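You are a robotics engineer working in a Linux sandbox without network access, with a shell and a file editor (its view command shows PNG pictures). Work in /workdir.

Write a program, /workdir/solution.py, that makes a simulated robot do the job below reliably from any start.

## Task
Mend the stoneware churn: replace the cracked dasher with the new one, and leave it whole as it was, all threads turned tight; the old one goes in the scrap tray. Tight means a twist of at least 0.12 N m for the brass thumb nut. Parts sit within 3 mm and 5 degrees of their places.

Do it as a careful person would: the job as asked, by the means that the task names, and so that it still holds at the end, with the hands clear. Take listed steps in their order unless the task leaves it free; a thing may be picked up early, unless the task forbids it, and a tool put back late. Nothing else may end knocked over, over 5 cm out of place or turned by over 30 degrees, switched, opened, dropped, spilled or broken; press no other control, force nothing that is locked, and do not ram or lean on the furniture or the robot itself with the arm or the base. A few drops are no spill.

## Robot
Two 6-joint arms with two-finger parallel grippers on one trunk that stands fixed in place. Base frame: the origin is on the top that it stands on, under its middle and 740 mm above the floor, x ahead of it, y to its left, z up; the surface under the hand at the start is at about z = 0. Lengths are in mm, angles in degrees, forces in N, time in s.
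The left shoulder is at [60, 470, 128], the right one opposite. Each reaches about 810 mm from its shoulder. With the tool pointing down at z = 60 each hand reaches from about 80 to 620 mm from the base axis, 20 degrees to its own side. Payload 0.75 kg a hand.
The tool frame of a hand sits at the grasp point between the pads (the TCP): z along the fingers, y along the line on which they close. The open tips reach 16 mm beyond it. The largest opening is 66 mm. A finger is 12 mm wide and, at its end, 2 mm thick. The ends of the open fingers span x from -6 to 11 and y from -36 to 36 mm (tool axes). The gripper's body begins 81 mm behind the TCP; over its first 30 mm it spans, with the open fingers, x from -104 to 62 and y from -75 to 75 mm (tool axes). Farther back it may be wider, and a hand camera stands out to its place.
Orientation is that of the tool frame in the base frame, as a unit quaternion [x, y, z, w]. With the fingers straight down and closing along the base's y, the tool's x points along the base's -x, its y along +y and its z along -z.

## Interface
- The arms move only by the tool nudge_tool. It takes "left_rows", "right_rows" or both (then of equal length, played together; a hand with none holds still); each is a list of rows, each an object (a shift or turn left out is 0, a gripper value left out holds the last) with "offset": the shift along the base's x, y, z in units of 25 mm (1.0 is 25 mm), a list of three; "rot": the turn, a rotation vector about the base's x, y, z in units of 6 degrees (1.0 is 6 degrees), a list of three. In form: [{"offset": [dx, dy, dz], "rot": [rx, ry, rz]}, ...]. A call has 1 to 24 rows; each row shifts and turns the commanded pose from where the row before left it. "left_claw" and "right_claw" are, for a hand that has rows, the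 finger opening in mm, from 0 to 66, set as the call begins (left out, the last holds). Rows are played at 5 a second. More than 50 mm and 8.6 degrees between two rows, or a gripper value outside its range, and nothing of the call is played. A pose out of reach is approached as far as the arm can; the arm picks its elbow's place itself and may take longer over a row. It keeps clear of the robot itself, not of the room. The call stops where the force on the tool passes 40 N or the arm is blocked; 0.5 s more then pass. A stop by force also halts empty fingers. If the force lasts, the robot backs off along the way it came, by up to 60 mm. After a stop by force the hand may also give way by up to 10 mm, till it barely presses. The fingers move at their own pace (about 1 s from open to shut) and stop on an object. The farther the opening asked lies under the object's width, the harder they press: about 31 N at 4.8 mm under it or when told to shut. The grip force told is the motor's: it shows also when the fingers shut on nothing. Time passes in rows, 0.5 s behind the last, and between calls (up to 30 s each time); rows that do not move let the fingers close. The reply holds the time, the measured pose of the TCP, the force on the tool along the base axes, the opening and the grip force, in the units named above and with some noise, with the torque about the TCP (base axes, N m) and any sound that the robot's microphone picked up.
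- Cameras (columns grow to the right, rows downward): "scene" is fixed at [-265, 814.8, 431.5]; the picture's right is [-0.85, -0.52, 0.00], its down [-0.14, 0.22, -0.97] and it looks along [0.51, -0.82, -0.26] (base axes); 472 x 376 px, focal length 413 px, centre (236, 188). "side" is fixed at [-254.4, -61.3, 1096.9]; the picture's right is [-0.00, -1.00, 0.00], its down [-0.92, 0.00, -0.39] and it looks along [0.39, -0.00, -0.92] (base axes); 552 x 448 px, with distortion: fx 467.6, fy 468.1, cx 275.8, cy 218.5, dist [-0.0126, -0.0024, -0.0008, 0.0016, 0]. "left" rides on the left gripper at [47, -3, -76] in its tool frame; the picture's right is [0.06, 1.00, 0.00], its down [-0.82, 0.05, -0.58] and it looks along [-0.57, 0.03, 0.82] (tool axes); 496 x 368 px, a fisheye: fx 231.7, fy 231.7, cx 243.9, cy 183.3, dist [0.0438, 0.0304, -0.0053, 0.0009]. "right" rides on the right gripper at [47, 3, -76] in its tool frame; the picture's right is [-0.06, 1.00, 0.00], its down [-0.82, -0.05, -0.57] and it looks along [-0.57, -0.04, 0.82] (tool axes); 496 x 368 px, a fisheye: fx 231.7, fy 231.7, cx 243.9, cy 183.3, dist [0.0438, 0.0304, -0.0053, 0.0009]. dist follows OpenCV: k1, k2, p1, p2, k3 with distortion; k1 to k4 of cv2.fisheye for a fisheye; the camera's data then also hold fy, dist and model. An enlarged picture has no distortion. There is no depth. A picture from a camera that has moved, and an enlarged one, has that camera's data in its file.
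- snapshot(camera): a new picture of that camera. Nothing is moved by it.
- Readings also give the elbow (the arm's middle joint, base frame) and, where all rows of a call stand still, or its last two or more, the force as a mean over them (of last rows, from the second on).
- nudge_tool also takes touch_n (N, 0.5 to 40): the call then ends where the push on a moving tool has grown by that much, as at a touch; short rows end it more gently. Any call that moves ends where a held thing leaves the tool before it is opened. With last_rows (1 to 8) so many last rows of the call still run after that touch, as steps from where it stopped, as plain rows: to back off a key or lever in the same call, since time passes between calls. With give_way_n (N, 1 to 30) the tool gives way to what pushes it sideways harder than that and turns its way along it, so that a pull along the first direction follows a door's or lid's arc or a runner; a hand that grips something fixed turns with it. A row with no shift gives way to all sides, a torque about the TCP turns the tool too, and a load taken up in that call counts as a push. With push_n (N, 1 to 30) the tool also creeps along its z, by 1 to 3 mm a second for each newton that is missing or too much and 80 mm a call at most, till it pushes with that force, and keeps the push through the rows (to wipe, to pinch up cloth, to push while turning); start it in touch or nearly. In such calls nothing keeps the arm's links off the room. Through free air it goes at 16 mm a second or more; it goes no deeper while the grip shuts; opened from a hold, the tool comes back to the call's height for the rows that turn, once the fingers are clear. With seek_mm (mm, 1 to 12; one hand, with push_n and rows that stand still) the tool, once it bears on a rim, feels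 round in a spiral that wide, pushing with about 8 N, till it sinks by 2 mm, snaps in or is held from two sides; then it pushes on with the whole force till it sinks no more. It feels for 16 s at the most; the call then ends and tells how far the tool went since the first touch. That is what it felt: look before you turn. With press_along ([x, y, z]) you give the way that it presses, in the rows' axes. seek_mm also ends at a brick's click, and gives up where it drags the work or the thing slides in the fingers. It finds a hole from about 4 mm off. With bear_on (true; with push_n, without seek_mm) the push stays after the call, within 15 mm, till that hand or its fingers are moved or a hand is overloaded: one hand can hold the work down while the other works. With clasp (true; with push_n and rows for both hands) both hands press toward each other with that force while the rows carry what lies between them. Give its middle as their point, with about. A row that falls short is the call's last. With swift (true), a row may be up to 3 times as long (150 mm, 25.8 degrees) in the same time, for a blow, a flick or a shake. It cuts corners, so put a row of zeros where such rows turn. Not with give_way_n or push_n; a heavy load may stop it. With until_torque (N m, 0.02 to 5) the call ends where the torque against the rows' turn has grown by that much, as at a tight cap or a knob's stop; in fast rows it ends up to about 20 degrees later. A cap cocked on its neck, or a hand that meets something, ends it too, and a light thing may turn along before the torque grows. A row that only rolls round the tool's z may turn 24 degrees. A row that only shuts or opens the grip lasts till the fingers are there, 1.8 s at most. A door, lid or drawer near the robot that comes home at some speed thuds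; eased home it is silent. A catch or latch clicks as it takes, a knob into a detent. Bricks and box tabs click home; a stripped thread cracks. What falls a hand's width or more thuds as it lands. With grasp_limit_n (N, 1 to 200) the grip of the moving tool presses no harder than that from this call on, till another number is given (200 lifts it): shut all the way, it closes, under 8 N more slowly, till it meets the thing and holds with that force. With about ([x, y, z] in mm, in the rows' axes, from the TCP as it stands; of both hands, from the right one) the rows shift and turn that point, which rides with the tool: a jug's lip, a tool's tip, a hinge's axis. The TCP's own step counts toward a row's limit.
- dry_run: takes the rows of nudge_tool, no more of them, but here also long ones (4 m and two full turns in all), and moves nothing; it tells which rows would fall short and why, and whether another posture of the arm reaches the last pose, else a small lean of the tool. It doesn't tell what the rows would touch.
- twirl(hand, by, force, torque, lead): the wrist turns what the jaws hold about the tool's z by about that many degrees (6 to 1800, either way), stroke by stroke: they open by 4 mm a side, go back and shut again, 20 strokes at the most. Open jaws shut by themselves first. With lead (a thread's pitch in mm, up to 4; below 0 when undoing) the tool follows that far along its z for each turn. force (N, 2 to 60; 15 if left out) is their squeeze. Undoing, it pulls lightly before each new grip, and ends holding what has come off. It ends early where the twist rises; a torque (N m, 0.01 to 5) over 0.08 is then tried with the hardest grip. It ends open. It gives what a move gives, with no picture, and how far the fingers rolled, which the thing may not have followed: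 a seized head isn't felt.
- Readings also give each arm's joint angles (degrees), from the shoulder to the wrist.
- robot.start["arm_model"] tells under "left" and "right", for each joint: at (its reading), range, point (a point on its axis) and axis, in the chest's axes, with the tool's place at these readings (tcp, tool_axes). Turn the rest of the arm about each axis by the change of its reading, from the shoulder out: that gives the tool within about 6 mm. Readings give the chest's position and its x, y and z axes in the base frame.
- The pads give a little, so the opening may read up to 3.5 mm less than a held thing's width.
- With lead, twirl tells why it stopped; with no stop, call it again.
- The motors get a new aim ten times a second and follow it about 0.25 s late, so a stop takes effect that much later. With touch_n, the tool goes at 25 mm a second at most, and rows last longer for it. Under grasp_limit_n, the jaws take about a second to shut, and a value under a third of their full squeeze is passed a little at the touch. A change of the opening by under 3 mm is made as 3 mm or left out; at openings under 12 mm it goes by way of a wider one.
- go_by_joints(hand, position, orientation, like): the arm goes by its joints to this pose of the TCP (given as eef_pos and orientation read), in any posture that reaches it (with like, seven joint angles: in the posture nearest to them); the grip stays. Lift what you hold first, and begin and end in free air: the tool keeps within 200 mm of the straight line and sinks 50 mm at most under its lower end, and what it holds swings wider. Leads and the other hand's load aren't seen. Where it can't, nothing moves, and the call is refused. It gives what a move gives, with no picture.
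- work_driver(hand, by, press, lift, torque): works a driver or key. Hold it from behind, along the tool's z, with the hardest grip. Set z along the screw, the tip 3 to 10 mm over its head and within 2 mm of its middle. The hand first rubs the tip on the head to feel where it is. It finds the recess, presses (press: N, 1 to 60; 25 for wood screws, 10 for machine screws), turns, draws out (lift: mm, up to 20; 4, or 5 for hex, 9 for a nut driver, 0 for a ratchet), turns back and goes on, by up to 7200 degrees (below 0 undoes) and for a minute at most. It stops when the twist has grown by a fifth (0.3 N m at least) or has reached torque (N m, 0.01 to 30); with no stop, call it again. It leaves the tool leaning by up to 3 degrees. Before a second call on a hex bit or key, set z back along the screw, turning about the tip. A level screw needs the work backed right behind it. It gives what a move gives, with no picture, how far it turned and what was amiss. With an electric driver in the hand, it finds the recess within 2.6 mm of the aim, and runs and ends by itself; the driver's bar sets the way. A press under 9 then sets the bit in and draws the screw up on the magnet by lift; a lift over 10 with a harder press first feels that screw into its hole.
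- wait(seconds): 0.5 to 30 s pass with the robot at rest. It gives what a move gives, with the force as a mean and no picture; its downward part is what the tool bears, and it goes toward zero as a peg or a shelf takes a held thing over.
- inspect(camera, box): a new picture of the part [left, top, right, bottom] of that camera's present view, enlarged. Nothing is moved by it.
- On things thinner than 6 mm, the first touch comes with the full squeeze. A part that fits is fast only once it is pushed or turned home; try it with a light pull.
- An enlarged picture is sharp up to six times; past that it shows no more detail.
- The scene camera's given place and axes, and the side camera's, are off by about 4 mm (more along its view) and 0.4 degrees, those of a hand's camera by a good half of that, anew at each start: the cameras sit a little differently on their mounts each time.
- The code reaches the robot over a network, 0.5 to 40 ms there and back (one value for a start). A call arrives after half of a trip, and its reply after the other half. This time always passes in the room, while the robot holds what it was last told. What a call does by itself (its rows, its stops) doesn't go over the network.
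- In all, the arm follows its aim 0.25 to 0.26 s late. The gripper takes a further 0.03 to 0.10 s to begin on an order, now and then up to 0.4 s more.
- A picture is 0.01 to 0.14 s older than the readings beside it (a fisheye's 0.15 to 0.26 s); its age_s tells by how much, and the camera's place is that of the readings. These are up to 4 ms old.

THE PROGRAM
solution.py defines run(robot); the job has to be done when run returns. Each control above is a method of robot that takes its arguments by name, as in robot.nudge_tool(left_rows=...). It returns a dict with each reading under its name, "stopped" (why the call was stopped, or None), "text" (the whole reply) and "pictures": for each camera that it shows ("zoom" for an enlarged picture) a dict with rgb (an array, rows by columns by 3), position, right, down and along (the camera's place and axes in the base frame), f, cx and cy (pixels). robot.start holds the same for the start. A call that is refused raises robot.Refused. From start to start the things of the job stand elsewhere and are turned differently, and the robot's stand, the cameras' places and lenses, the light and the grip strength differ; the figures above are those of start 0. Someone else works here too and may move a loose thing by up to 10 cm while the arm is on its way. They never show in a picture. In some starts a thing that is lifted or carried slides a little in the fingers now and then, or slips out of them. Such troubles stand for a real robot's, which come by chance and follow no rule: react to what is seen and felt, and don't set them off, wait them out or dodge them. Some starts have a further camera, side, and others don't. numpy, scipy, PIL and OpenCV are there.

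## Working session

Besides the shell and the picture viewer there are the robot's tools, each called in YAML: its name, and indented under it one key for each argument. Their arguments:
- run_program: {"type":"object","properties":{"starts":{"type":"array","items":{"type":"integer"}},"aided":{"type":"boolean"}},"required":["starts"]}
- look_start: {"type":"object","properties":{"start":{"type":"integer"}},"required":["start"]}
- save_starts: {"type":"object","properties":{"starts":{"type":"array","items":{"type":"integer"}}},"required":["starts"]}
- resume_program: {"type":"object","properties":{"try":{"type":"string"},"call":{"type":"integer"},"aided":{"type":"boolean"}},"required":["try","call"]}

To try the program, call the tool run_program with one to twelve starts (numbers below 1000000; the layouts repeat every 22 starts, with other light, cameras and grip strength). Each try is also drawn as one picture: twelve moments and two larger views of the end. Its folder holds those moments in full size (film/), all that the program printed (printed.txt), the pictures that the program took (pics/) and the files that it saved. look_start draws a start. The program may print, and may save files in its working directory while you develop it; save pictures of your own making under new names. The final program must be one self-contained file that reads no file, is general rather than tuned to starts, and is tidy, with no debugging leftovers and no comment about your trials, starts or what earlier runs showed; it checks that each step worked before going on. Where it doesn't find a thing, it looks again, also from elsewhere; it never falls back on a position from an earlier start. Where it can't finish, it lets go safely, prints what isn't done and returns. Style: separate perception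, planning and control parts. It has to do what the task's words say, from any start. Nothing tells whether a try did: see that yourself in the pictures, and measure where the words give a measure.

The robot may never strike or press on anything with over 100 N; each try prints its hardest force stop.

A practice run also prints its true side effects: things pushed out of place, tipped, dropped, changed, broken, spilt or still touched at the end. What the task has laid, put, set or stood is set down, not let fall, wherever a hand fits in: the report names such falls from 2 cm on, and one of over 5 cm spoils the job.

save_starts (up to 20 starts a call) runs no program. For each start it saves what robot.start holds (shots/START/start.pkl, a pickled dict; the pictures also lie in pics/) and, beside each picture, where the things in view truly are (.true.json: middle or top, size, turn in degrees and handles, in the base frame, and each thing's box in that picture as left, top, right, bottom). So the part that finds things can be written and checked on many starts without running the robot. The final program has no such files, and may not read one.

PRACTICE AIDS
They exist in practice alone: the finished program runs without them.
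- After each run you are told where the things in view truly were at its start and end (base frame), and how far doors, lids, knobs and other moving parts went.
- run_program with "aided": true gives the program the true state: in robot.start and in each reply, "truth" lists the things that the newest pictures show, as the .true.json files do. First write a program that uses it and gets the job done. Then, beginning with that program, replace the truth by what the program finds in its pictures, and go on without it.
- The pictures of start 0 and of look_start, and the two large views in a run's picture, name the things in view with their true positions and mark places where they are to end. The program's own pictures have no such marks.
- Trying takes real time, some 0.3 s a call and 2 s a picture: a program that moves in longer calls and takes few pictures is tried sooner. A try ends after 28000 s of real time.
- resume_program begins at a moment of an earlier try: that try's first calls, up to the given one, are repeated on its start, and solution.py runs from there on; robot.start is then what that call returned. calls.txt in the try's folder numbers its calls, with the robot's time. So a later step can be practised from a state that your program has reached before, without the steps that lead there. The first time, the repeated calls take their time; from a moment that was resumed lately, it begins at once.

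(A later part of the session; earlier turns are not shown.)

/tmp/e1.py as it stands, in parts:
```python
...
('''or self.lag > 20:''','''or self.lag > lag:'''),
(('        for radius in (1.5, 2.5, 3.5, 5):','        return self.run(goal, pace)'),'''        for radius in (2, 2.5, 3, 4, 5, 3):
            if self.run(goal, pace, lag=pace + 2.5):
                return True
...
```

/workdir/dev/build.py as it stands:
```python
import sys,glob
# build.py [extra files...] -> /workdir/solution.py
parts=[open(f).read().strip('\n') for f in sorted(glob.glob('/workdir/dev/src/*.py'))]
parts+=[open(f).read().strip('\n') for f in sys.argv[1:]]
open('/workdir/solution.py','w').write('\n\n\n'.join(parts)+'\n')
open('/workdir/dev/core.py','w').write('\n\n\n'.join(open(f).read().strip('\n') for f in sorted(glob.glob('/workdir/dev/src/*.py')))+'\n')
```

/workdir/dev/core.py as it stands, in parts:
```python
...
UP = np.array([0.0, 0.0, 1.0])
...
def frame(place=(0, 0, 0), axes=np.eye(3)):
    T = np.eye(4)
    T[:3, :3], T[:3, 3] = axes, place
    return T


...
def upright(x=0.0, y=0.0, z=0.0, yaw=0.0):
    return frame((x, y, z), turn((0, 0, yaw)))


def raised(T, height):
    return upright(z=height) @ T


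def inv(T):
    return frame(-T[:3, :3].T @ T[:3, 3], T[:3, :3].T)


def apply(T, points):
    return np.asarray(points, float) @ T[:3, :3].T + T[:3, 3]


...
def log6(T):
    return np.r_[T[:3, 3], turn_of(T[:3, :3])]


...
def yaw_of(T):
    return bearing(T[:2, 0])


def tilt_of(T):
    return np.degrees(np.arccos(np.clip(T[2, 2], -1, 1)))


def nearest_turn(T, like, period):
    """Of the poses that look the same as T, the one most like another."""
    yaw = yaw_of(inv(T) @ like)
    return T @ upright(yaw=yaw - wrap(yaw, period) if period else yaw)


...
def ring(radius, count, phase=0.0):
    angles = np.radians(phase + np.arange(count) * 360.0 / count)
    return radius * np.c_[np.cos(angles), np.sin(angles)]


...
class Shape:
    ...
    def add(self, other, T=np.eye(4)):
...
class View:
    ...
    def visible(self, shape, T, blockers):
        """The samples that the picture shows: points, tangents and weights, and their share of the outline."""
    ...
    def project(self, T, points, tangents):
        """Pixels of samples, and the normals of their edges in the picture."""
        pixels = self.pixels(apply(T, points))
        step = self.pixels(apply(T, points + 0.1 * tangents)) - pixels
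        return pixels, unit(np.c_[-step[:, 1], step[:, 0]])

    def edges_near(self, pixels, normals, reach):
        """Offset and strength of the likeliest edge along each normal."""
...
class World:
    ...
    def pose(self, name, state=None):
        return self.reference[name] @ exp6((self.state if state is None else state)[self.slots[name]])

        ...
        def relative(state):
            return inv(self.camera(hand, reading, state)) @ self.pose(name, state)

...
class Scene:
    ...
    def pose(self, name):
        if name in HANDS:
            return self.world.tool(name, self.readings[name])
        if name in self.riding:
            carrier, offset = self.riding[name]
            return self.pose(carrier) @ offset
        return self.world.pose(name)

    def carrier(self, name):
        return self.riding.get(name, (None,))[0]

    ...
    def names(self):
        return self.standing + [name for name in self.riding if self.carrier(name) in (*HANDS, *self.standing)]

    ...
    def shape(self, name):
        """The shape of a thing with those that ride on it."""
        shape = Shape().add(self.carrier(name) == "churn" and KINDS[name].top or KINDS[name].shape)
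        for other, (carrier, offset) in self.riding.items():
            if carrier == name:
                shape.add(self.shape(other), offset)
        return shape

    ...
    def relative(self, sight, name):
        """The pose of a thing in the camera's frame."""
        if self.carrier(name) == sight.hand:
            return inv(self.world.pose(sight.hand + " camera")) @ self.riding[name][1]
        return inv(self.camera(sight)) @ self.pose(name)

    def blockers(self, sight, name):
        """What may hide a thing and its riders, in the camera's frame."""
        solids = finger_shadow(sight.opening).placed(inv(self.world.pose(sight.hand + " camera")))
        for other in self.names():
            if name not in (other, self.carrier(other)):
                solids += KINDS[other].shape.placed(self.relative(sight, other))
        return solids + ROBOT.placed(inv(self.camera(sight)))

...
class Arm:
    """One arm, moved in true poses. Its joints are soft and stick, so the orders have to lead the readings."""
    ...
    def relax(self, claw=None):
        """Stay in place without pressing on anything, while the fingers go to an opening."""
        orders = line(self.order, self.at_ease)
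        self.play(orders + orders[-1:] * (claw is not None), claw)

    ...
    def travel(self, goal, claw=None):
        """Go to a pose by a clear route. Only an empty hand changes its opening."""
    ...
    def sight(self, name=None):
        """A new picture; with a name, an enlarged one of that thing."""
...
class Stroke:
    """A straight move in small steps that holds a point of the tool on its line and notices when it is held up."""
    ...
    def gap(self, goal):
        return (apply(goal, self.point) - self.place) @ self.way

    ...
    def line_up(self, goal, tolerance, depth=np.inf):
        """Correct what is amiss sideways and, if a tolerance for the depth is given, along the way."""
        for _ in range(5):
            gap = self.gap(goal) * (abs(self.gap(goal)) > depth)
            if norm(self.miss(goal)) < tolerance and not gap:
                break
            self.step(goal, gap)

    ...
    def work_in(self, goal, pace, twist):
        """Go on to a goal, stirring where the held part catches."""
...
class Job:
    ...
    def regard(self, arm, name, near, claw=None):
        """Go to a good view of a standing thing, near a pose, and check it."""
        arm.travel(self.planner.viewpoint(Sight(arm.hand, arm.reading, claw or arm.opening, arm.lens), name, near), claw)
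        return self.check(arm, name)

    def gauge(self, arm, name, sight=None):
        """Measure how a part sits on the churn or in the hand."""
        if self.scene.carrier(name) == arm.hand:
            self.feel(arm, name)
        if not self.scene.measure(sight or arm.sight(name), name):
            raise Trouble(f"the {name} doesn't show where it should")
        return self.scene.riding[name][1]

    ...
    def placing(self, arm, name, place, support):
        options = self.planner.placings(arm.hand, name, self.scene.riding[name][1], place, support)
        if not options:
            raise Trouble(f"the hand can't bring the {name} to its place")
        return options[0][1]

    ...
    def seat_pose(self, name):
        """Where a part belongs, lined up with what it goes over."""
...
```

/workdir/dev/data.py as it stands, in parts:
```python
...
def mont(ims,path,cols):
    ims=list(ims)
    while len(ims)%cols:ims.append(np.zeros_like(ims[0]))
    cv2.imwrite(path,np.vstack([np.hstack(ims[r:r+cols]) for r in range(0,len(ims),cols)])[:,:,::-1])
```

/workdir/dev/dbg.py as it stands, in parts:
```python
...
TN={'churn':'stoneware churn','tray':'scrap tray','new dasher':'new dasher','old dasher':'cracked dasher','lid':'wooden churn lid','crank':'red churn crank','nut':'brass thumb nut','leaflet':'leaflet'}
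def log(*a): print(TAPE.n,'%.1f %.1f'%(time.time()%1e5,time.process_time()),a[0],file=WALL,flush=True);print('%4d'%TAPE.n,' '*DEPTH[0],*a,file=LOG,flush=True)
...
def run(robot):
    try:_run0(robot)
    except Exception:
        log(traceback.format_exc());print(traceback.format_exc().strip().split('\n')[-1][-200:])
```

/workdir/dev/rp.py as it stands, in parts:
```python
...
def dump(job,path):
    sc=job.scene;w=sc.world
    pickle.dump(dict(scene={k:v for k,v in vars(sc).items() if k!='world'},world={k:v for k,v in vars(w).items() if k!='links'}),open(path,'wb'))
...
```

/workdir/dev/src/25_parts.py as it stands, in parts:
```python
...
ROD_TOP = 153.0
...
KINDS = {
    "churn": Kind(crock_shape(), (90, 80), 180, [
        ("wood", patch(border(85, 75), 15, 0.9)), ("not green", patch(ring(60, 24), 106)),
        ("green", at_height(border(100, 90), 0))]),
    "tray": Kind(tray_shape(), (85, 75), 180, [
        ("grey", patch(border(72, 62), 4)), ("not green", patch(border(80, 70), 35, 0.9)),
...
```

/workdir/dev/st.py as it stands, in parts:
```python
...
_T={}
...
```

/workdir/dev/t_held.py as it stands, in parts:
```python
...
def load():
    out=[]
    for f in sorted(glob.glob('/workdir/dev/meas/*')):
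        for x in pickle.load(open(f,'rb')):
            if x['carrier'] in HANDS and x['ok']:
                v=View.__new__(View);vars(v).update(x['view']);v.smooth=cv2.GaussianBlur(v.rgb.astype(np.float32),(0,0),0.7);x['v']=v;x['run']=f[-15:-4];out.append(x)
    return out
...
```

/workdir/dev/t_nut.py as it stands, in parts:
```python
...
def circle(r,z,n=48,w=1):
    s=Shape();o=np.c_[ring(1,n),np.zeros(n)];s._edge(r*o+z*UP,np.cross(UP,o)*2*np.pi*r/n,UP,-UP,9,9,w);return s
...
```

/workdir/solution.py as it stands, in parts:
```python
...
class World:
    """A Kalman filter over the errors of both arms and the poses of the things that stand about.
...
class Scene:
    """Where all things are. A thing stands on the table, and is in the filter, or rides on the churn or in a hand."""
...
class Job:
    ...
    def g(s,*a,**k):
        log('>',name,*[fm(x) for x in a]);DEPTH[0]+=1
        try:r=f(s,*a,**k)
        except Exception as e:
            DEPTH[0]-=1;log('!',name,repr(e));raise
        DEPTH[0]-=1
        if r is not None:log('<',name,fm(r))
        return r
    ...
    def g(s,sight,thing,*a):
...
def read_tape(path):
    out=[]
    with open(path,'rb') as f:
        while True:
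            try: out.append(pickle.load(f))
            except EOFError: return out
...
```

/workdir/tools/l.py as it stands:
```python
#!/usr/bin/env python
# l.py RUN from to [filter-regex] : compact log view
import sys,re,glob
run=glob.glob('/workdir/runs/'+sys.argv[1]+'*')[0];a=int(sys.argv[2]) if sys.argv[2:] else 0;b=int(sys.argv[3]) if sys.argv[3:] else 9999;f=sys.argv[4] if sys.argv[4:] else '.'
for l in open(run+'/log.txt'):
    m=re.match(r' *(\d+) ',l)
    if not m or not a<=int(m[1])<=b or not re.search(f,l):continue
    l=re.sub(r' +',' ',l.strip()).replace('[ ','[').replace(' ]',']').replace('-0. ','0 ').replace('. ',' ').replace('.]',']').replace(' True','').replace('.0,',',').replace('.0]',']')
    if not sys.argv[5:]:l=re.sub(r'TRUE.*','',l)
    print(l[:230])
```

```bash
cd /workdir/dev; sed -i 's/        for radius in (2, 2.5, 3, 4, 5, 3):/        for count, radius in enumerate((2, 2.5, 3, 4, 5, 3)):/; s/lag=pace + 2.5):/lag=pace + 2.5 + 1.5 * count):/' /tmp/e1.py; PYTHONPATH=. python /tmp/e1.py; tail -10 src/60_control.py; python build.py dbg.py tape.py; export OMP_NUM_THREADS=1 OPENBLAS_NUM_THREADS=1; cat mock.py | head -70; cat st.py
```

```text
    def work_in(self, goal, pace, twist):
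        """Go on to a goal, stirring where the held part catches."""
        for count, radius in enumerate((2, 2.5, 3, 4, 5, 3)):
            if self.run(goal, pace, lag=pace + 2.5 + 1.5 * count):
                return True
            start = self.place
            self.arm.stir(self.way, radius, twist)
            self.account(start, 1)
        return self.run(goal, pace)
# mock.py layouts... : runs the job's logic on a crude arm with blind (always right) vision
import sys,pickle,time,traceback
import core
from core import *
from lay import tr
from t_fric import tape
from tape_lib import _unpack
np.set_printoptions(precision=1,suppress=True,linewidth=200)
START=_unpack(tape('012_start0')[0][2])
TN={'churn':'stoneware churn','tray':'scrap tray','new dasher':'new dasher','leaflet':'leaflet'}
class Mock:
    class Refused(Exception):pass
    def __init__(s):
        s.start=START;s.L={h:Linkage(START,h) for h in HANDS};s.t=0;s.n=0;s.pics=0
        s.q={h:frame(START[h+'_eef_pos'],Rotation.from_quat(START[h+'_orientation']).as_matrix()) for h in HANDS};s.C=dict(s.q);s.op={h:66. for h in HANDS};s.nut=0.;s.tz=0;s.fz=0
    def reply(s,stopped=None):
        s.n+=1;r={'stopped':stopped,'t':s.t}
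        for h in HANDS:r.update({h+'_eef_pos':s.q[h][:3,3].tolist(),h+'_orientation':Rotation.from_matrix(s.q[h][:3,:3]).as_quat().tolist(),h+'_opening':s.op[h],h+'_force':[0,0,s.fz],h+'_wrist_torque':[0,0,s.tz],h+'_joint angles':[0]*7})
        return r
    def settle(s,h):
        L=s.L[h];m,w=L.slack(s.C[h]);e=wrap(L.angles(s.C[h])-L.angles(s.q[h]));s.q[h]=L.bent(s.C[h],-np.clip(e,m-w,m+w))
    def go_by_joints(s,hand,position,orientation,like):
        s.C[hand]=frame(position,Rotation.from_quat(orientation).as_matrix());s.settle(hand);s.t+=1;return s.reply()
    def nudge_tool(s,**k):
        h='left' if 'left_rows' in k else 'right';rows=k[h+'_rows'];assert 1<=len(rows)<=24;sc=JOB.scene;s.t+=.5;stopped=None;s.fz=0
        if h+'_claw' in k:
            c=k[h+'_claw'];s.op[h]=c;s.tz=0
            if c<1:
                for n in sc.names():
                    if KINDS[n].width and norm(apply(sc.pose(n),KINDS[n].grip*UP)-apply(s.q[h],KINDS[n].depth*UP))<5:s.op[h]=KINDS[n].width-.7
        for r in rows:
            o,w=25*np.array(r['offset']),6*np.array(r['rot']);assert norm(o)<=50 and (norm(w)<=8.6 or norm(w)<=24 and norm(np.cross(w,s.C[h][:3,2]))<.1),(o,w)
            a=polar(s.L[h],s.q[h])[3];s.C[h]=frame(s.C[h][:3,3]+o,turn(w)@s.C[h][:3,:3]);s.settle(h);s.t+=.2
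            assert s.L[h].strain(s.q[h])<np.inf or abs(polar(s.L[h],s.q[h])[3])>150 or print('  strain',polar(s.L[h],s.q[h])) is None
            if abs(s.op[h]-25.3)<.1 and sc.carrier('nut')=='churn':
                s.nut=min(s.nut+(polar(s.L[h],s.q[h])[3]-a)/360,6);s.tz=max(0,-s.nut*360*.02)
                if s.tz>k.get('until_torque',9):stopped='torque';s.C[h]=s.q[h];break
        n=sc.held(h)
        if n:
            P=s.q[h]@sc.riding[n][1];near=norm((P-sc.pose('churn'))[:2,3])<20
            floor=KINDS[n].seat+6*(n=='nut') if near else 4*(norm((P-sc.pose('tray'))[:2,3])<50)
            if P[2,3]<floor:s.q[h]=raised(s.q[h],floor-P[2,3]);s.fz=5+3*(floor-P[2,3])
        return s.reply(stopped)
def sight(s,name=None):
    s.robot.pics+=1;return Sight(s.hand,s.reading,s.opening,s.lens)
Arm.sight=sight
for n in('observe','measure','find'):setattr(Scene,n,lambda *a,**k:True)
def survey(job):
    global JOB;JOB=job;sc=job.scene;t=tr(I);old=pickle.load(open(f'scenes/{I}.pkl','rb'))[0];sc.room,sc.table=old.room,old.table
    for n,k in TN.items():sc.stand(n,upright(*t[k]['centre'][:2],0,t[k]['yaw']) if k in t else old.pose(n),1)
    for n in('old dasher','lid','crank','nut'):sc.ride(n,'churn',upright(z=KINDS[n].seat))
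    for h,a in job.arms.items():a.travel(job.planner.station(h),claw=66)
Job.survey=survey
_th=Job.take_hold
def th(s,arm,name,g):
    p=polar(arm.link,g);OUT.append('%s:%s r%d/%d/%d'%(name.replace(' dasher',''),arm.hand[0],p[1],p[3],round(p[4])));return _th(s,arm,name,g)
Job.take_hold=th
if __name__=='__main__':
  for I in map(int,sys.argv[1:]):
    m=Mock();t0=time.time();OUT=[]
    try:run(m)
    except Exception:print(traceback.format_exc()[-700:])
    print(I,'sim %.0fs calls %d pics %d cpu %.0fs'%(m.t,m.n,m.pics,time.time()-t0),*OUT,flush=True)
# state(run, n): the scene after call n of a run (replayed with its own code, cached), loaded into the present core; sight(run, n)
import os,subprocess,pickle,rp
from data import *
from ba2 import draw
from tape_lib import _unpack
def state(run,n):
    p=f'/tmp/state_{run}_{n}.pkl'
    if not os.path.exists(p):
        subprocess.run(['python','/workdir/dev/rp.py',run,str(n)],stdout=subprocess.DEVNULL);os.rename('/tmp/state.pkl',p)
    sc,pl=rp.restore(run,p);sc.riding.pop('stud',None);return sc,pl
_T={}
def sight(run,n,sc=None):
    t=_T.get(run) or _T.setdefault(run,read_tape(f'/workdir/runs/{run}/tape.pkl'));h=t[n][1]['camera']
    r=next(t[k][2] for k in range(n,-1,-1) if h+'_eef_pos' in t[k][2])
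    s=Sight(h,frame(r[h+'_eef_pos'],Rotation.from_quat(r[h+'_orientation']).as_matrix()),r[h+'_opening'],View(list(_unpack(t[n][2])['pictures'].values())[0]))
    if sc:sc.readings[h]=s.reading
    return s
def fm(x):return '<%s|%.0f t%.1f>'%(x[:3,3],yaw_of(x),min(tilt_of(x),180-tilt_of(x)))
```

```bash
cd /workdir/dev; cat > x_trials.py <<'EOF'
# ---- experiment: repeated insertions with made-up errors ----
_fit_on=Job.fit_on;DONE=set();STIRS=[0]
_stir=Arm.stir
def stir(s,*a):STIRS[0]+=1;return _stir(s,*a)
Arm.stir=stir
def trials(self,arm,name):
    scene, kind = self.scene, KINDS[name]
    entry, hover = kind.entry - kind.seat, ROD_TOP + 14 - kind.seat
    rest = self.rest(name)
    goal0 = self.placing(arm, name, self.seat_pose(name), "churn")
    turned = upright(yaw=yaw_of(inv(self.seat_pose(name)) @ goal0 @ scene.riding[name][1]))
    def aim():
        offset = scene.riding[name][1]
        return nearest_turn(self.seat_pose(name) @ turned, goal0 @ offset, kind.period) @ inv(offset)
    r={'new dasher':1.2,'lid':2.5,'crank':1.3,'nut':1.4}[name]
    for k,e in enumerate(ring(r,6 if name!='lid' else 3,10)):
        if k%3==0:
            self.regard(arm, "churn", raised(goal0, hover + 10))
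            if name in self.OVER_DASHER:self.gauge(arm, "new dasher")
        arm.travel(raised(aim(), hover))
        before=scene.riding[name][1];self.gauge(arm, name)
        log('X slip',log6(inv(before)@scene.riding[name][1]))
        goal=frame((*e,0))@aim()
        if name=='crank':goal=goal@upright(yaw=(4,-4,0)[k%3])
        stroke = Stroke(arm, -UP, scene.riding[name][1][:3, 3])
        stroke.run(raised(goal, entry + 4), 5)
        stroke.line_up(goal, 0.4 if name in ("crank", "nut") else 0.7)
        STIRS[0]=0;n0=TAPE.n
        ok=stroke.work_in(raised(goal, max(entry - {'lid':31}.get(name,19), rest + 2)), 3, 5 if name == "crank" else 0)
        log('X trial',name,e,ok,'stirs',STIRS[0],'calls',n0,TAPE.n,'gap %.1f'%(stroke.gap(goal)-rest))
        arm.relax();up=Stroke(arm,UP)
        up.run(raised(goal,hover),5,10,6)
def fit_on(self,arm,name):
    if name not in DONE:
        DONE.add(name);trials(self,arm,name)
    return _fit_on(self,arm,name)
Job.fit_on=fit_on
EOF
export OMP_NUM_THREADS=1 OPENBLAS_NUM_THREADS=1; python mock.py 1 4; python build.py dbg.py x_trials.py tape.py
```

```text
The churn is mended.
1 sim 445s calls 309 pics 76 cpu 18s nut:l r401/-149/0 crank:l r403/-28/0 lid:l r403/0/0 old:r r591/0/30 new:l r607/-19/20 lid:l r307/0/0 crank:l r304/0/0 nut:l r234/59/0 nut:l r401/149/0
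The churn is mended.
4 sim 422s calls 303 pics 76 cpu 9s nut:r r476/-149/0 crank:r r478/-13/0 lid:r r478/0/0 old:r r478/0/0 new:r r222/0/0 lid:r r324/0/0 crank:r r292/-44/0 nut:r r451/-39/0 nut:r r476/149/0
```

run_program:
  starts: [23,26]
  aided: true

```text
start 23: the program ran to its end; ended at 1382 s after 996 calls; force stops 0; side effects: none; picture: runs/023_start23/film.png
truly, at the start (base frame, mm): stoneware churn middle [214.0, 99.0, 77.0], turned -96.0 degrees; new dasher middle [37.0, -135.0, 56.0], turned 46.0 degrees; wooden churn lid middle [214.0, 99.0, 114.0], turned -96.0 degrees; red churn crank middle [211.0, 73.0, 149.0], turned -96.0 degrees; brass thumb nut middle [214.0, 99.0, 148.0], turned -96.0 degrees; crock scrap top [227.0, -172.0, 4.0], turned -85.0 degrees; scrap tray middle [227.0, -172.0, 18.0], turned -85.0 degrees; leaflet middle [534.0, 63.0, 133.0], turned -94.0 degrees
truly, at the end (base frame, mm): stoneware churn middle [215.0, 102.0, 77.0], turned -94.0 degrees; new dasher middle [215.0, 102.0, 86.0], turned -93.0 degrees; wooden churn lid middle [215.0, 102.0, 114.0], turned -93.0 degrees; red churn crank middle [215.0, 75.0, 149.0], turned -93.0 degrees; brass thumb nut middle [173.0, 275.0, 6.0], turned -62.0 degrees; cracked dasher middle [236.0, -175.0, 60.0], turned -100.0 degrees; crock scrap top [227.0, -171.0, 4.0], turned -85.0 degrees; scrap tray middle [227.0, -171.0, 18.0], turned -85.0 degrees
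Setback: the old dasher doesn't show where it should.
Setback: the new dasher has moved.
Setback: the churn doesn't show where it was.
Setback: row 1 steps farther than a row can; nothing moved.
Setback: the new dasher doesn't show where it was.
Setback: the fingers don't hold the crank.
Setback: the nut didn't go down to its seat.
Setback: the nut didn't go down to its seat.
Setback: the nut didn't go down to its seat.
Setback: the nut didn't go down to its seat.
Setback: the nut didn't go down to its seat.
Setback: the nut didn't go down to its seat.
Not done: put the nut on and tighten it; look the churn over.

start 26: the program ran to its end; ended at 1093 s after 839 calls; force stops 0; side effects: none; picture: runs/023_start26/film.png
truly, at the start (base frame, mm): stoneware churn middle [189.0, -11.0, 77.0], turned -119.0 degrees; new dasher middle [13.0, -255.0, 56.0], turned -14.0 degrees; wooden churn lid middle [189.0, -11.0, 114.0], turned -119.0 degrees; red churn crank middle [176.0, -34.0, 149.0], turned -119.0 degrees; brass thumb nut middle [189.0, -11.0, 148.0], turned -119.0 degrees; crock scrap top [295.0, -293.0, 4.0], turned -59.0 degrees; scrap tray middle [295.0, -293.0, 18.0], turned -59.0 degrees
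truly, at the end (base frame, mm): stoneware churn middle [189.0, -13.0, 77.0], turned -119.0 degrees; new dasher middle [190.0, -13.0, 86.0], turned 61.0 degrees; wooden churn lid middle [189.0, -13.0, 114.0], turned -120.0 degrees; red churn crank middle [177.0, -36.0, 149.0], turned -121.0 degrees; brass thumb nut middle [189.0, -13.0, 148.0], turned -40.0 degrees; cracked dasher middle [304.0, -282.0, 60.0], turned -164.0 degrees; crock scrap top [295.0, -292.0, 4.0], turned -59.0 degrees; scrap tray middle [295.0, -292.0, 18.0], turned -59.0 degrees
Setback: the fingers don't hold the crank.
The churn is mended.
```

```bash
cd /workdir/dev; for r in 023_start23 023_start26; do echo $r; python ../tools/l.py $r 0 1999 'X |! |REFUSED' | cut -c1-120; done
```

```text
023_start23
168 ! lift Trouble("the old dasher doesn't show where it should")
168 ! bring Trouble("the old dasher doesn't show where it should")
211 ! take_hold Trouble('the new dasher has moved')
211 ! bring Trouble('the new dasher has moved')
240 X slip [-0.3 0.2 0 0.2 0.1 -0.2]
252 X trial new dasher [1.2 0.2] stirs 3 calls 241 252 gap 103.8
262 X slip [-1.7 -4.7 0.5 -3.5 1.3 -3.2]
269 X trial new dasher [0.4 1.1] stirs 2 calls 265 269 gap 104.1
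278 X slip [-2.3 -4.5 0.2 -3.6 1.8 -0.2]
282 X trial new dasher [-0.8 0.9] stirs 1 calls 279 282 gap 98.8
294 ! regard Trouble("the churn doesn't show where it was")
294 ! bring Trouble("the churn doesn't show where it was")
297 REFUSED nudge_tool row 1 steps farther than a row can; nothing moved
297 ! withdraw Refused('row 1 steps farther than a row can; nothing moved')
297 ! recover Refused('row 1 steps farther than a row can; nothing moved')
316 ! set_down Trouble("the new dasher doesn't show where it was")
316 ! bring Trouble("the new dasher doesn't show where it was")
394 X slip [-0.5 -0.3 -3.9 -0.6 1.4 0]
413 X trial lid [2.5 0.4] stirs 4 calls 396 413 gap 16.8
427 X slip [3.3 0.4 2.8 0.7 -7.3 0]
444 X trial lid [-1.6 1.9] stirs 2 calls 432 444 gap 19.9
457 X slip [1.8 0.8 0.3 1.8 -4.1 0]
471 X trial lid [-0.9 -2.3] stirs 1 calls 460 471 gap 23.1
534 X slip [-0.4 0 0.1 -0.1 2.9 0.6]
548 X trial crank [1.3 0.2] stirs 3 calls 538 548 gap 2.0
559 X slip [0.2 0 0 -0.1 -1.3 -0]
572 X trial crank [0.4 1.2] stirs 1 calls 568 572 gap 3.1
583 X slip [0.3 0 0.1 -0.1 -1.5 -0]
593 X trial crank [-0.8 1] stirs 1 calls 588 593 gap 2.3
607 X slip [0 0 0 0.1 0.1 0.1]
617 X trial crank [-1.3 -0.2] stirs 1 calls 612 617 gap 3.0
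628 X slip [-0.4 0 0.2 0.3 2.6 0.1]
638 X trial crank [-0.4 -1.2] stirs 0 calls 632 638 gap 0.4
650 X slip [0 0 0 0 0 0]
662 X trial crank [0.8 -1] stirs 3 calls 655 662 gap 2.0
687 ! fit_on Trouble("the fingers don't hold the crank")
687 ! bring Trouble("the fingers don't hold the crank")
687 ! turn_crank_home Trouble("the fingers don't hold the crank")
728 X slip [0 0 -0.1 -0.1 0 -0]
738 X trial nut [1.4 0.2] stirs 0 calls 735 738 gap 1.5
745 X slip [0.1 0 0.2 0 -0.1 -0]
750 X trial nut [0.5 1.3] stirs 0 calls 748 750 gap 3.3
756 X slip [-0.1 0 -0.2 -0.2 0 -0]
776 X trial nut [-0.9 1.1] False stirs 6 calls 764 776 gap 3.7
783 X slip [0.2 -0.2 0.3 -1.5 0.2 -0]
793 X trial nut [-1.4 -0.2] stirs 5 calls 785 793 gap 3.1
799 X slip [0.7 0.3 1.1 1 -2 0]
813 X trial nut [-0.5 -1.3] False stirs 6 calls 801 813 gap 3.6
819 X slip [0.6 0.1 0.7 0.4 -2.2 0]
838 X trial nut [0.9 -1.1] False stirs 6 calls 825 838 gap 4.6
858 ! fit_on Trouble("the nut didn't go down to its seat")
858 ! bring Trouble("the nut didn't go down to its seat")
858 ! tighten_nut Trouble("the nut didn't go down to its seat")
882 ! fit_on Trouble("the nut didn't go down to its seat")
882 ! bring Trouble("the nut didn't go down to its seat")
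882 ! tighten_nut Trouble("the nut didn't go down to its seat")
909 ! fit_on Trouble("the nut didn't go down to its seat")
909 ! bring Trouble("the nut didn't go down to its seat")
909 ! tighten_nut Trouble("the nut didn't go down to its seat")
935 ! fit_on Trouble("the nut didn't go down to its seat")
935 ! bring Trouble("the nut didn't go down to its seat")
935 ! tighten_nut Trouble("the nut didn't go down to its seat")
957 ! fit_on Trouble("the nut didn't go down to its seat")
957 ! bring Trouble("the nut didn't go down to its seat")
957 ! tighten_nut Trouble("the nut didn't go down to its seat")
981 ! fit_on Trouble("the nut didn't go down to its seat")
981 ! bring Trouble("the nut didn't go down to its seat")
981 ! tighten_nut Trouble("the nut didn't go down to its seat")
023_start26
198 X slip [0 0 0.1 0 0 -0]
209 X trial new dasher [1.2 0.2] stirs 3 calls 199 209 gap 104.3
217 X slip [0.3 0.8 -1.1 0.7 -0.2 -0.6]
231 X trial new dasher [0.4 1.1] stirs 2 calls 222 231 gap 103.7
240 X slip [-0.4 -0.1 -0.9 0 0.3 0.1]
259 X trial new dasher [-0.8 0.9] stirs 5 calls 245 259 gap 103.8
270 X slip [0.4 0.2 -0.5 0.2 -0.3 -0.4]
286 X trial new dasher [-1.2 -0.2] False stirs 6 calls 272 286 gap 113.2
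293 X slip [1.2 -3.1 -0.5 -2.1 -0.8 0.2]
303 X trial new dasher [-0.4 -1.1] stirs 0 calls 295 303 gap 103.8
311 X slip [0 0 0 0 0 0]
320 X trial new dasher [0.8 -0.9] stirs 0 calls 313 320 gap 105.0
378 X slip [0 0 0 0 -0.1 0]
391 X trial lid [2.5 0.4] stirs 1 calls 381 391 gap 20.6
403 X slip [2.8 -0.2 0.5 -0.5 -6.5 0]
422 X trial lid [-1.6 1.9] stirs 5 calls 404 422 gap 20.1
435 X slip [-1 0.6 1.2 1.5 1.9 -0]
452 X trial lid [-0.9 -2.3] stirs 1 calls 439 452 gap 22.5
510 X slip [-0.1 0 0 0.1 0.4 0]
526 X trial crank [1.3 0.2] False stirs 6 calls 515 526 gap 8.4
533 X slip [2.6 -0.1 2.1 -1.2 -15.2 2.5]
550 X trial crank [0.4 1.2] False stirs 6 calls 539 550 gap 9.5
560 X slip [1.6 -0.1 1.5 0 -8.6 7.4]
576 X trial crank [-0.8 1] stirs 1 calls 570 576 gap 3.5
589 ! bring Trouble("the fingers don't hold the crank")
589 ! turn_crank_home Trouble("the fingers don't hold the crank")
665 X slip [-0.1 0 0.1 0.2 0.1 0]
678 X trial nut [1.4 0.2] stirs 1 calls 672 678 gap 3.2
684 X slip [0 0 0.1 0.1 0 0]
689 X trial nut [0.5 1.3] stirs 1 calls 686 689 gap 0.1
695 X slip [0.1 0 -0.1 0.1 -0.4 -0]
709 X trial nut [-0.9 1.1] stirs 3 calls 701 709 gap -0.2
718 X slip [0.1 0 0.2 0.1 -0.3 0]
731 X trial nut [-1.4 -0.2] stirs 5 calls 722 731 gap 3.0
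736 X slip [0 0 0.1 0.1 0.4 -0]
740 X trial nut [-0.5 -1.3] stirs 0 calls 738 740 gap 0.3
747 X slip [0.2 0 -0.1 0 -0.9 0]
755 X trial nut [0.9 -1.1] stirs 1 calls 750 755 gap 1.3
```

```bash
cd /workdir/dev; python ../tools/l.py 023_start23 838 885 . 1 | cut -c1-200
```

```text
838  l s2.1 <[224.3 89.2 169.4]|112 t5.3> [6 -12 12] gap 2.6 [-2.3 1.4] lag 17.7 push 6
838 X trial nut [0.9 -1.1] False stirs 6 calls 825 838 gap 4.6
839  l relax <[224.2 89.2 169.3]|112 t5.4> F [5 -8 8] Tz 0.02 op 25.2
840  l s5.0 <[222.4 91.5 171.6]|112 t4.4> [-2 5 -6] gap 12.1 [-0.1 -1.2] lag 2.7 push -4
841  l s5.0 <[221.8 90.1 176.9]|111 t4.5> [-2 5 -5] gap 6.9 [0.5 0.2] lag 0.0 push -4
842  l s5.0 <[223.2 91 178.9]|111 t4.4> [0 0 -6] gap 4.9 [-0.9 -0.7] lag 3.0 push -3
842 > fit_on left nut
842 > regard left churn <[221.4 91.4 193.8]|112 t4.1>
843  l travel <[202.8 139 191.3]|112 t3.5> F [2 -5 -2] Tz -0.04 op 25.2
844 # observe churn m 0.83 s 0.72 <[220.6 94.9 -0.1]|-95 t0.3> d [0 0.1 0 0 0 0] TRUE(843) [215, 102] z[0, 153] yaw -94.0 tilt 0
844 < regard sight
845  l travel <[219.5 92.7 180.9]|112 t3.7> F [-4 9 -4] Tz 0.02 op 25.2
846 # measure nut m 0.94 s 0.71 <[218.4 95.5 164.2]|100 t0.7> d [0.1 0.1 0.1 0.2 -0.2 0] off <[4.1 0.2 16.5]|12 t4.3> TRUE(845) [211, 102] z[165, 177] yaw -25.0 tilt 1
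847  l s5.0 <[222.2 91.8 174.8]|111 t4.2> [1 -1 4] gap 1.1 [-0.8 -0.5] lag 0.0 push -2
848  l s0.0 <[222 91.3 173.8]|111 t4.4> [0 -1 4] gap 15.2 [-0.6 0.1] lag 0.0 push -1
849  l s0.0 <[220.9 91 173.4]|112 t4.3> [0 3 0] gap 14.7 [0.5 0.4] lag 0.0 push -5
850  l s0.0 <[221.2 91.1 173.1]|112 t4.2> [0 -1 4] gap 14.5 [0.2 0.2] lag 0.0 push -2
851  l s3.0 <[221 91.4 169.8]|112 t4.2> [-1 -2 4] gap 3.2 [0.4 -0.1] lag 0.0 push -1
852  l s2.7 <[221.4 91.2 169.3]|112 t4.2> [-1 -1 16] gap 2.6 [0 0.1] lag 2.1 push 11
853  l stir <[220.8 91.3 169.2]|112 t4.4> F [5 -9 14] Tz 0.00 op 25.2
854  l stir <[220.2 91.1 169.2]|112 t4.8> F [2 -4 10] Tz -0.02 op 25.2
855  l stir <[219.8 90.1 169.2]|112 t4.8> F [1 -3 14] Tz 0.03 op 25.2
856  l stir <[219.2 90.8 169.1]|112 t5.0> F [2 -4 16] Tz 0.01 op 25.2
857  l stir <[218.9 89.7 168.7]|113 t5.2> F [5 -9 18] Tz 0.00 op 25.2
858  l stir <[218.9 88.3 168.9]|113 t5.6> F [4 -6 16] Tz -0.03 op 25.2
858 ! fit_on Trouble("the nut didn't go down to its seat")
858 ! bring Trouble("the nut didn't go down to its seat")
858 ! tighten_nut Trouble("the nut didn't go down to its seat")
858 > recover nut
858 > withdraw left
859  l relax <[218.9 88.2 168.8]|113 t5.6> F [2 -6 7] Tz 0.05 op 25.2
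860  l s12.0 <[219 89.5 176.3]|113 t5.0> [1 0 -7] gap 13.5 [-0.1 -1.3] lag 4.5 push -2
861  l s8.1 <[219.3 88.8 184.4]|113 t5.6> [1 0 -7] gap 5.3 [-0.4 -0.6] lag 0.0 push -2
862  l s4.8 <[218 87.4 189.4]|112 t5.7> [0 -1 -7] gap 0.3 [0.9 0.8] lag 0.0 push -2
862 > locate nut
863 # measure nut m 0.86 s 0.72 <[217.2 90 172.7]|101 t1.5> d [0.2 0 0.1 0.5 -2.7 0] off <[4.3 0.2 16.4]|12 t7.1> TRUE(862) [210, 97] z[173, 186] yaw -23.0 tilt 2
863 > tighten_nut
863 > bring nut churn
863 > fit_on left nut
863 > regard left churn <[221.3 91.9 193.7]|112 t7.1>
864  l travel <[220.7 92.5 232.3]|157 t6.5> F [0 0 -6] Tz -0.02 op 25.2
865 # observe churn m 0.90 s 0.75 <[220.3 94.7 -0.1]|-95 t0.3> d [0.1 -0.3 0 0 0 0.3] TRUE(864) [215, 102] z[0, 153] yaw -94.0 tilt 0
865 < regard sight
866  l travel <[220.8 92.4 185.2]|112 t7.5> F [3 -8 3] Tz 0.01 op 25.2
867 # measure nut m 0.88 s 0.72 <[219.8 94.6 168.7]|101 t0.3> d [0.2 0.1 0.3 0.2 -0.3 -0] off <[4.5 0.1 16.1]|12 t7.4> TRUE(866) [212, 101] z[169, 181] yaw -24.0 tilt 0
868  l s5.0 <[221 92.4 180.3]|112 t7.7> [4 -8 2] gap 6.8 [0 -0.6] lag 0.0 push -4
869  l s5.0 <[220.6 92.3 174.1]|111 t8.1> [3 -9 2] gap 0.7 [0.4 -0.4] lag 0.0 push -3
870  l s0.0 <[221 92.4 174.1]|112 t8.0> [3 -5 0] gap 15.6 [0 -0.5] lag 0.0 push -5
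871  l s0.0 <[221 92.4 174.1]|112 t8.0> [2 -4 0] gap 15.6 [0 -0.5] lag 0.0 push -6
872  l s0.0 <[220.7 92.2 174.3]|112 t8.0> [0 1 -3] gap 15.8 [0.3 -0.3] lag 0.2 push -9
873  l s0.0 <[220.7 92 174.4]|111 t8.2> [0 0 -2] gap 15.9 [0.3 -0.1] lag 0.3 push -7
874  l s3.0 <[220.7 92.3 171.5]|111 t8.2> [2 -5 4] gap 5.0 [0.2 -0.5] lag 0.0 push -2
875  l s3.0 <[220.4 92 169.1]|112 t8.4> [0 0 9] gap 2.7 [0.5 -0] lag 0.6 push 4
876  l s2.2 <[220.4 92 169.2]|112 t8.4> [-4 6 5] gap 2.8 [0.5 -0] lag 2.9 push -0
877  l s2.3 <[220.5 91.8 169.1]|112 t8.3> [-6 9 6] gap 2.7 [0.4 0.1] lag 5.1 push 1
878  l s2.2 <[220.6 91.8 169.2]|112 t8.4> [-2 2 18] gap 2.7 [0.3 0.1] lag 7.3 push 13
879  l stir <[221.2 89.6 169.1]|112 t8.7> F [4 -6 22] Tz 0.05 op 25.2
880  l stir <[221.5 88.4 168.5]|112 t9.1> F [3 -6 18] Tz 0.00 op 25.2
881  l stir <[222.1 87.3 168.2]|112 t9.6> F [3 -4 16] Tz -0.06 op 25.2
882  l stir <[222.5 85.4 167.8]|112 t10.0> F [4 -8 19] Tz 0.04 op 25.2
882 ! fit_on Trouble("the nut didn't go down to its seat")
882 ! bring Trouble("the nut didn't go down to its seat")
882 ! tighten_nut Trouble("the nut didn't go down to its seat")
882 > recover nut
882 > withdraw left
883  l relax <[222.3 85.3 167.7]|112 t10.0> F [-1 0 0] Tz -0.01 op 25.2
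884  l s12.0 <[222.3 86.7 174.9]|113 t9.5> [1 -1 -7] gap 14.7 [0 -1.4] lag 4.8 push -2
885  l s8.8 <[221.8 84.8 183.8]|112 t10.1> [0 -2 -7] gap 5.7 [0.6 0.5] lag 0.0 push -2
```

```bash
cd /workdir/dev; export OMP_NUM_THREADS=1 OPENBLAS_NUM_THREADS=1; cat mv.py rp.py
```

```text
# show recorded measures: mv.py RUN:n ... 
import sys,pickle
from core import *
from data import mont
def view(x):
    v=View.__new__(View);vars(v).update(x['view']);v.smooth=cv2.GaussianBlur(v.rgb.astype(np.float32),(0,0),0.7);return v
def pic(v,shape,T,blockers,size=400,text='',dots=True):
    P,tg,w,_=v.visible(shape,T,blockers);uv,n=v.project(T,P,tg);off,st=v.edges_near(uv,n,2)
    lo,hi=uv.min(0),uv.max(0);c=(lo+hi)/2;h=(hi-lo).max()*.75+4;k=size/(2*h)
    M=np.array([[1,0,h-c[0]],[0,1,h-c[1]]])*k;im=cv2.warpAffine(v.rgb,M,(size,size),flags=cv2.INTER_CUBIC)
    if dots:
        for q,o,s in zip(uv,off,st):cv2.circle(im,tuple(np.round(M@[*q,1]).astype(int)),2,(0,255,255) if abs(o)<1 and s>5 else (255,0,255),-1)
    cv2.putText(im,text+' x%.1f'%k,(4,18),0,.55,(255,255,0),2);return im
if __name__=='__main__':
    ims=[]
    for a in sys.argv[1:]:
        run,ns=a.split(':');d=pickle.load(open(f'meas/{run}.pkl','rb'))
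        for n in ns.split(','):
            x=[x for x in d if x['n']==int(n)][-1];sh=x['carrier']=='churn' and KINDS[x['name']].top or KINDS[x['name']].shape
            ims.append(pic(view(x),sh,x['T'],x['blockers'],text=f"{run[-2:]} {n} {x['view']['rgb'].shape[0]}"))
    mont(ims,'/workdir/view/a.png',4)
# load(run, upto) -> replays the run's own code offline and returns its globals and the job
import sys,os,shutil,types,gc,pickle
def load(run,upto=None,src=None,draw=False):
    shutil.rmtree('/tmp/rp',ignore_errors=True);os.makedirs('/tmp/rp');os.chdir('/tmp/rp')
    if draw:os.environ['DRAW']='1'
    m=types.ModuleType('sol');sys.modules['sol']=m;g=m.__dict__
    exec(compile(open(src or f'/workdir/runs/{run}/solution.py').read(),'solution.py','exec'),g)
    jobs=[];init=g['Job'].__init__
    def new(s,*a):jobs.append(s);init(s,*a)
    g['Job'].__init__=new
    g['TAPE']=g['Tape'](None,run,upto)
    try:g['_run'](g['TAPE'])
    except g['TapeEnd']:pass
    return m,jobs[0]
def dump(job,path):
    sc=job.scene;w=sc.world
    pickle.dump(dict(scene={k:v for k,v in vars(sc).items() if k!='world'},world={k:v for k,v in vars(w).items() if k!='links'}),open(path,'wb'))
def restore(run,path):
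    import core;from t_fric import tape
    d=pickle.load(open(path,'rb'));w=core.World(tape(run)[0][2]);vars(w).update(d['world']);sc=core.Scene(w);vars(sc).update(d['scene']);return sc,core.Planner(sc)
if __name__=='__main__':
    m,job=load(sys.argv[1],int(sys.argv[2]) if sys.argv[2:] else None);dump(job,'/tmp/state.pkl')
```

```bash
cd /workdir/dev; mkdir -p states; cat > rec_states.py <<'EOF'
# rec_states.py RUN: replays a run with its own code and keeps the state before every call -> states/RUN.pkl
import sys,os,types,pickle,copy,shutil
run=sys.argv[1];d=f'/tmp/rs_{run}';shutil.rmtree(d,ignore_errors=True);os.makedirs(d);os.chdir(d)
m=types.ModuleType('sol');sys.modules['sol']=m;g=m.__dict__
exec(compile(open(f'/workdir/runs/{run}/solution.py').read(),'solution.py','exec'),g)
jobs=[];init=g['Job'].__init__
def new(s,*a):init(s,*a);jobs.append(s)
g['Job'].__init__=new;S={};ga=g['Tape'].__getattr__
def get(s,name):
    if jobs:
        sc=jobs[0].scene
        S[s.n]=copy.deepcopy(dict(scene={k:v for k,v in vars(sc).items() if k not in('world','room','table')},world={k:v for k,v in vars(sc.world).items() if k!='links'}))
    return ga(s,name)
g['Tape'].__getattr__=get
g['TAPE']=g['Tape'](None,run,None)
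try:g['_run'](g['TAPE'])
except g['TapeEnd']:pass
sc=jobs[0].scene;S['maps']=dict(room=sc.room,table=sc.table)
pickle.dump(S,open(f'/workdir/dev/states/{run}.pkl','wb'))
EOF
cat >> st.py <<'EOF'
_S={}
def tape(run):return _T.get(run) or _T.setdefault(run,read_tape(f'/workdir/runs/{run}/tape.pkl'))
def after(run,n):
    "the scene once call n has been digested"
    import core,copy
    S=_S.get(run) or _S.setdefault(run,pickle.load(open(f'/workdir/dev/states/{run}.pkl','rb')));d=copy.deepcopy(S[n])
    w=core.World(tape(run)[0][2]);vars(w).update(d['world']);sc=core.Scene(w);vars(sc).update(d['scene']);vars(sc).update(S['maps']);return sc
def truth(run,n):
    out={}
    for k in range(n+1):
        for t in tape(run)[k][2].get('truth') or []:out[t['name']]=t
    return out
EOF
export OMP_NUM_THREADS=1 OPENBLAS_NUM_THREADS=1; time (python rec_states.py 023_start23 > /dev/null & python rec_states.py 023_start26 >/dev/null; wait); ls -la states
```

```text
total 87740
drwxr-xr-x 2 agent agent     4096 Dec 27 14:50 .
drwxr-xr-x 9 agent agent     4096 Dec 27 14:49 ..
-rw-r--r-- 1 agent agent 49087289 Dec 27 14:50 023_start23.pkl
-rw-r--r-- 1 agent agent 40745024 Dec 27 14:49 023_start26.pkl
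real	1m16.123s
user	1m59.919s
sys	0m4.687s
```

```bash
cd /workdir/dev; cat > ov.py <<'EOF'
# ov.py RUN:n,n... [names]: the picture of call n with all things as they were believed after it
import sys;from st import *
def over(run,n,sc=None,names=None,size=640,box=None,dots=True):
    sc=sc or after(run,n);s=sight(run,n,sc);v=s.view;h,w=v.rgb.shape[:2]
    x0,y0,x1,y1=box or (0,0,w,h);k=size/max(x1-x0,y1-y0);M=np.array([[1,0,-x0+.5],[0,1,-y0+.5]])*k-[[0,0,.5],[0,0,.5]]
    im=cv2.warpAffine(v.rgb,M,(size,int((y1-y0)*k)),flags=cv2.INTER_CUBIC);out=np.zeros((size,size,3),np.uint8);out[:im.shape[0]]=im[:size]
    for name in (names or [x for x in sc.names() if sc.carrier(x)!='churn']) if dots else []:
        T=sc.relative(s,name);P,tg,wt,_=v.visible(sc.shape(name),T,sc.blockers(s,name))
        if not len(P):continue
        uv,nn=v.project(T,P,tg);off,stg=v.edges_near(uv,nn,2)
        for q,o,g in zip(uv,off,stg):cv2.circle(out,tuple(np.round(M@[*q,1]*8).astype(int)),12,(0,255,255) if abs(o)<1 and g>5 else (255,0,255),-1,cv2.LINE_AA,3)
    cv2.putText(out,f'{run[-2:]} {n}',(4,18),0,.6,(255,255,0),2);return out
if __name__=='__main__':
    ims=[over(a.split(':')[0],int(n)) for a in sys.argv[1:] for n in a.split(':')[1].split(',')]
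    mont(ims,'/workdir/view/a.png',min(len(ims),2))
EOF
export OMP_NUM_THREADS=1 OPENBLAS_NUM_THREADS=1; python ov.py 023_start23:844,846,865,867
```

```text
(no output)
```

View /workdir/view/a.png

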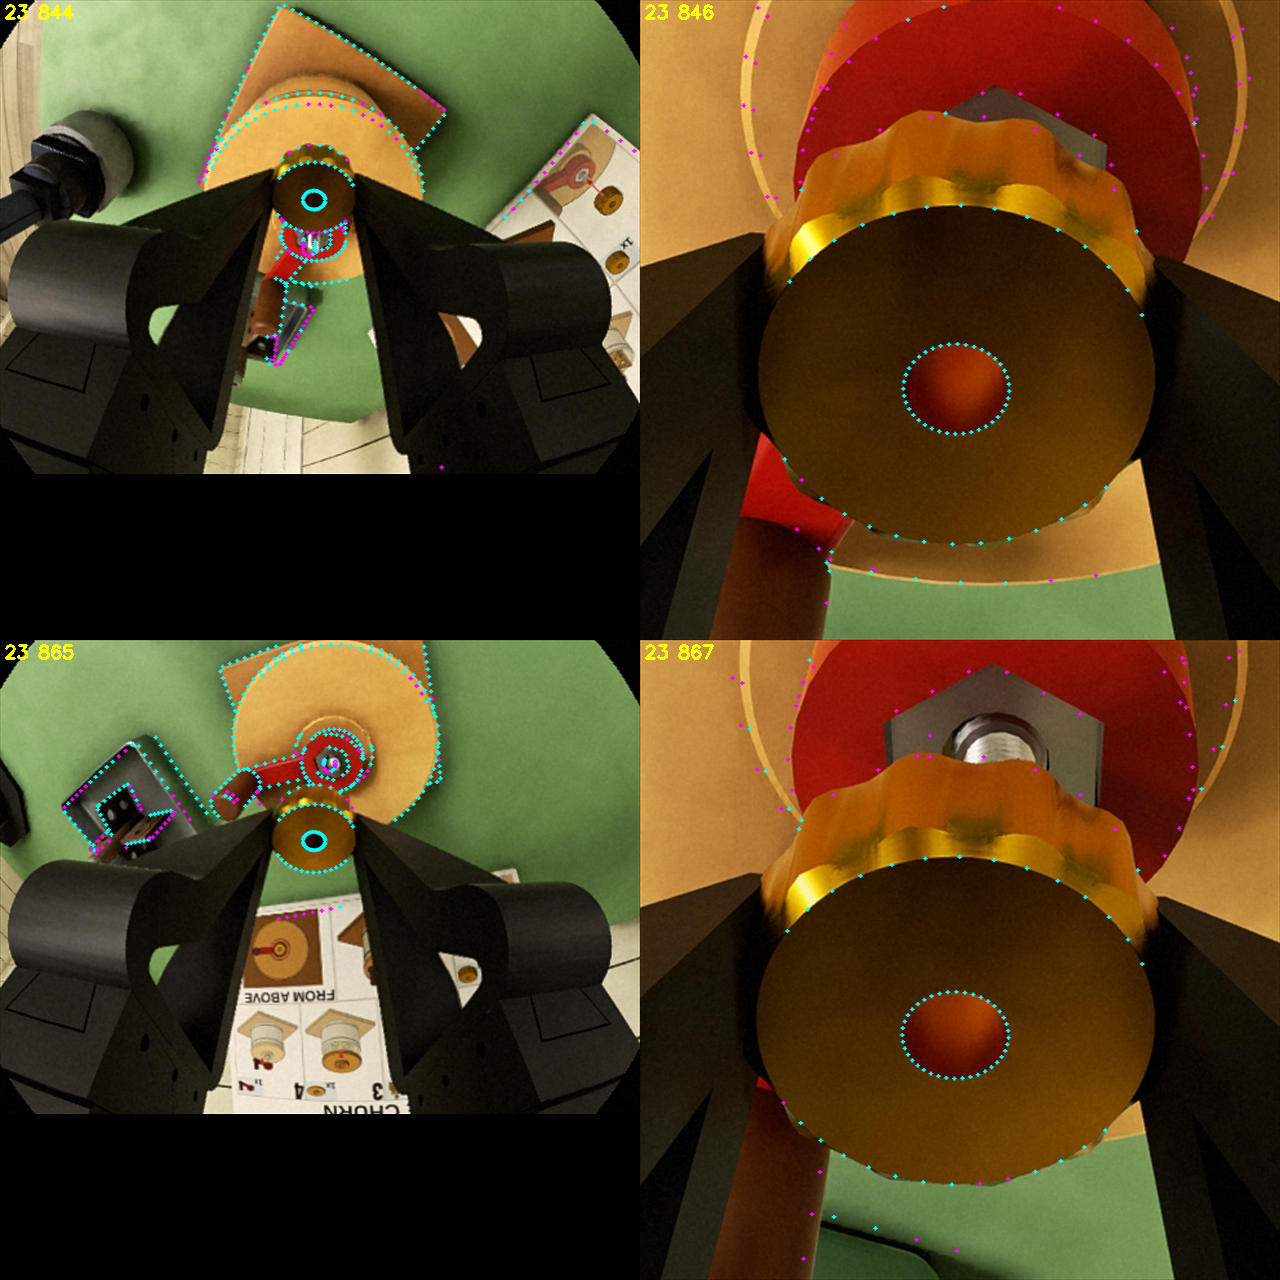

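```bash
cd /workdir/dev; export OMP_NUM_THREADS=1 OPENBLAS_NUM_THREADS=1; cat > /tmp/t1.py <<'EOF'
import sys;from st import *
np.set_printoptions(precision=1,suppress=True,linewidth=200)
run=sys.argv[1];part=sys.argv[4];TN={'churn':'stoneware churn','new dasher':'new dasher','old dasher':'cracked dasher','lid':'wooden churn lid','crank':'red churn crank','nut':'brass thumb nut'}
t=tape(run)
for n in range(int(sys.argv[2]),int(sys.argv[3])):
    tr={x['name']:x for x in t[n][2].get('truth') or []};sc=after(run,n)
    if TN[part] not in tr or t[n][0]!='nudge_tool':continue
    a=tr[TN[part]];c=truth(run,n)[TN['churn']]
    P=sc.pose(part);C=sc.pose('churn');mid={'nut':6,'crank':6,'lid':14,'new dasher':55}[part]
    rel=apply(P,mid*UP)-apply(C,(P[2,3]+mid)*UP)
    print(n,'true',np.array(a['centre'][:2])-c['centre'][:2],a['foot_top_z'],a['tilt'],a['yaw'],'est',rel[:2],'%.1f'%P[2,3],'t%.1f'%tilt_of(P),list((t[n][2].get('pictures') or {})))
EOF
PYTHONPATH=. python /tmp/t1.py 023_start23 843 880 nut; PYTHONPATH=. python /tmp/t1.py 023_start23 735 776 nut
```

```text
Traceback (most recent call last):
  File "/tmp/t1.py", line 1, in <module>
    import sys;from st import *
               ^^^^^^^^^^^^^^^^
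  File "/workdir/dev/st.py", line 3, in <module>
    from data import *
  File "/workdir/dev/data.py", line 3, in <module>
    import core
  File "/workdir/dev/core.py", line 10, in <module>
    import cv2
ModuleNotFoundError: No module named 'cv2'
Traceback (most recent call last):
  File "/tmp/t1.py", line 1, in <module>
    import sys;from st import *
               ^^^^^^^^^^^^^^^^
  File "/workdir/dev/st.py", line 3, in <module>
    from data import *
  File "/workdir/dev/data.py", line 3, in <module>
    import core
  File "/workdir/dev/core.py", line 10, in <module>
    import cv2
ModuleNotFoundError: No module named 'cv2'
```

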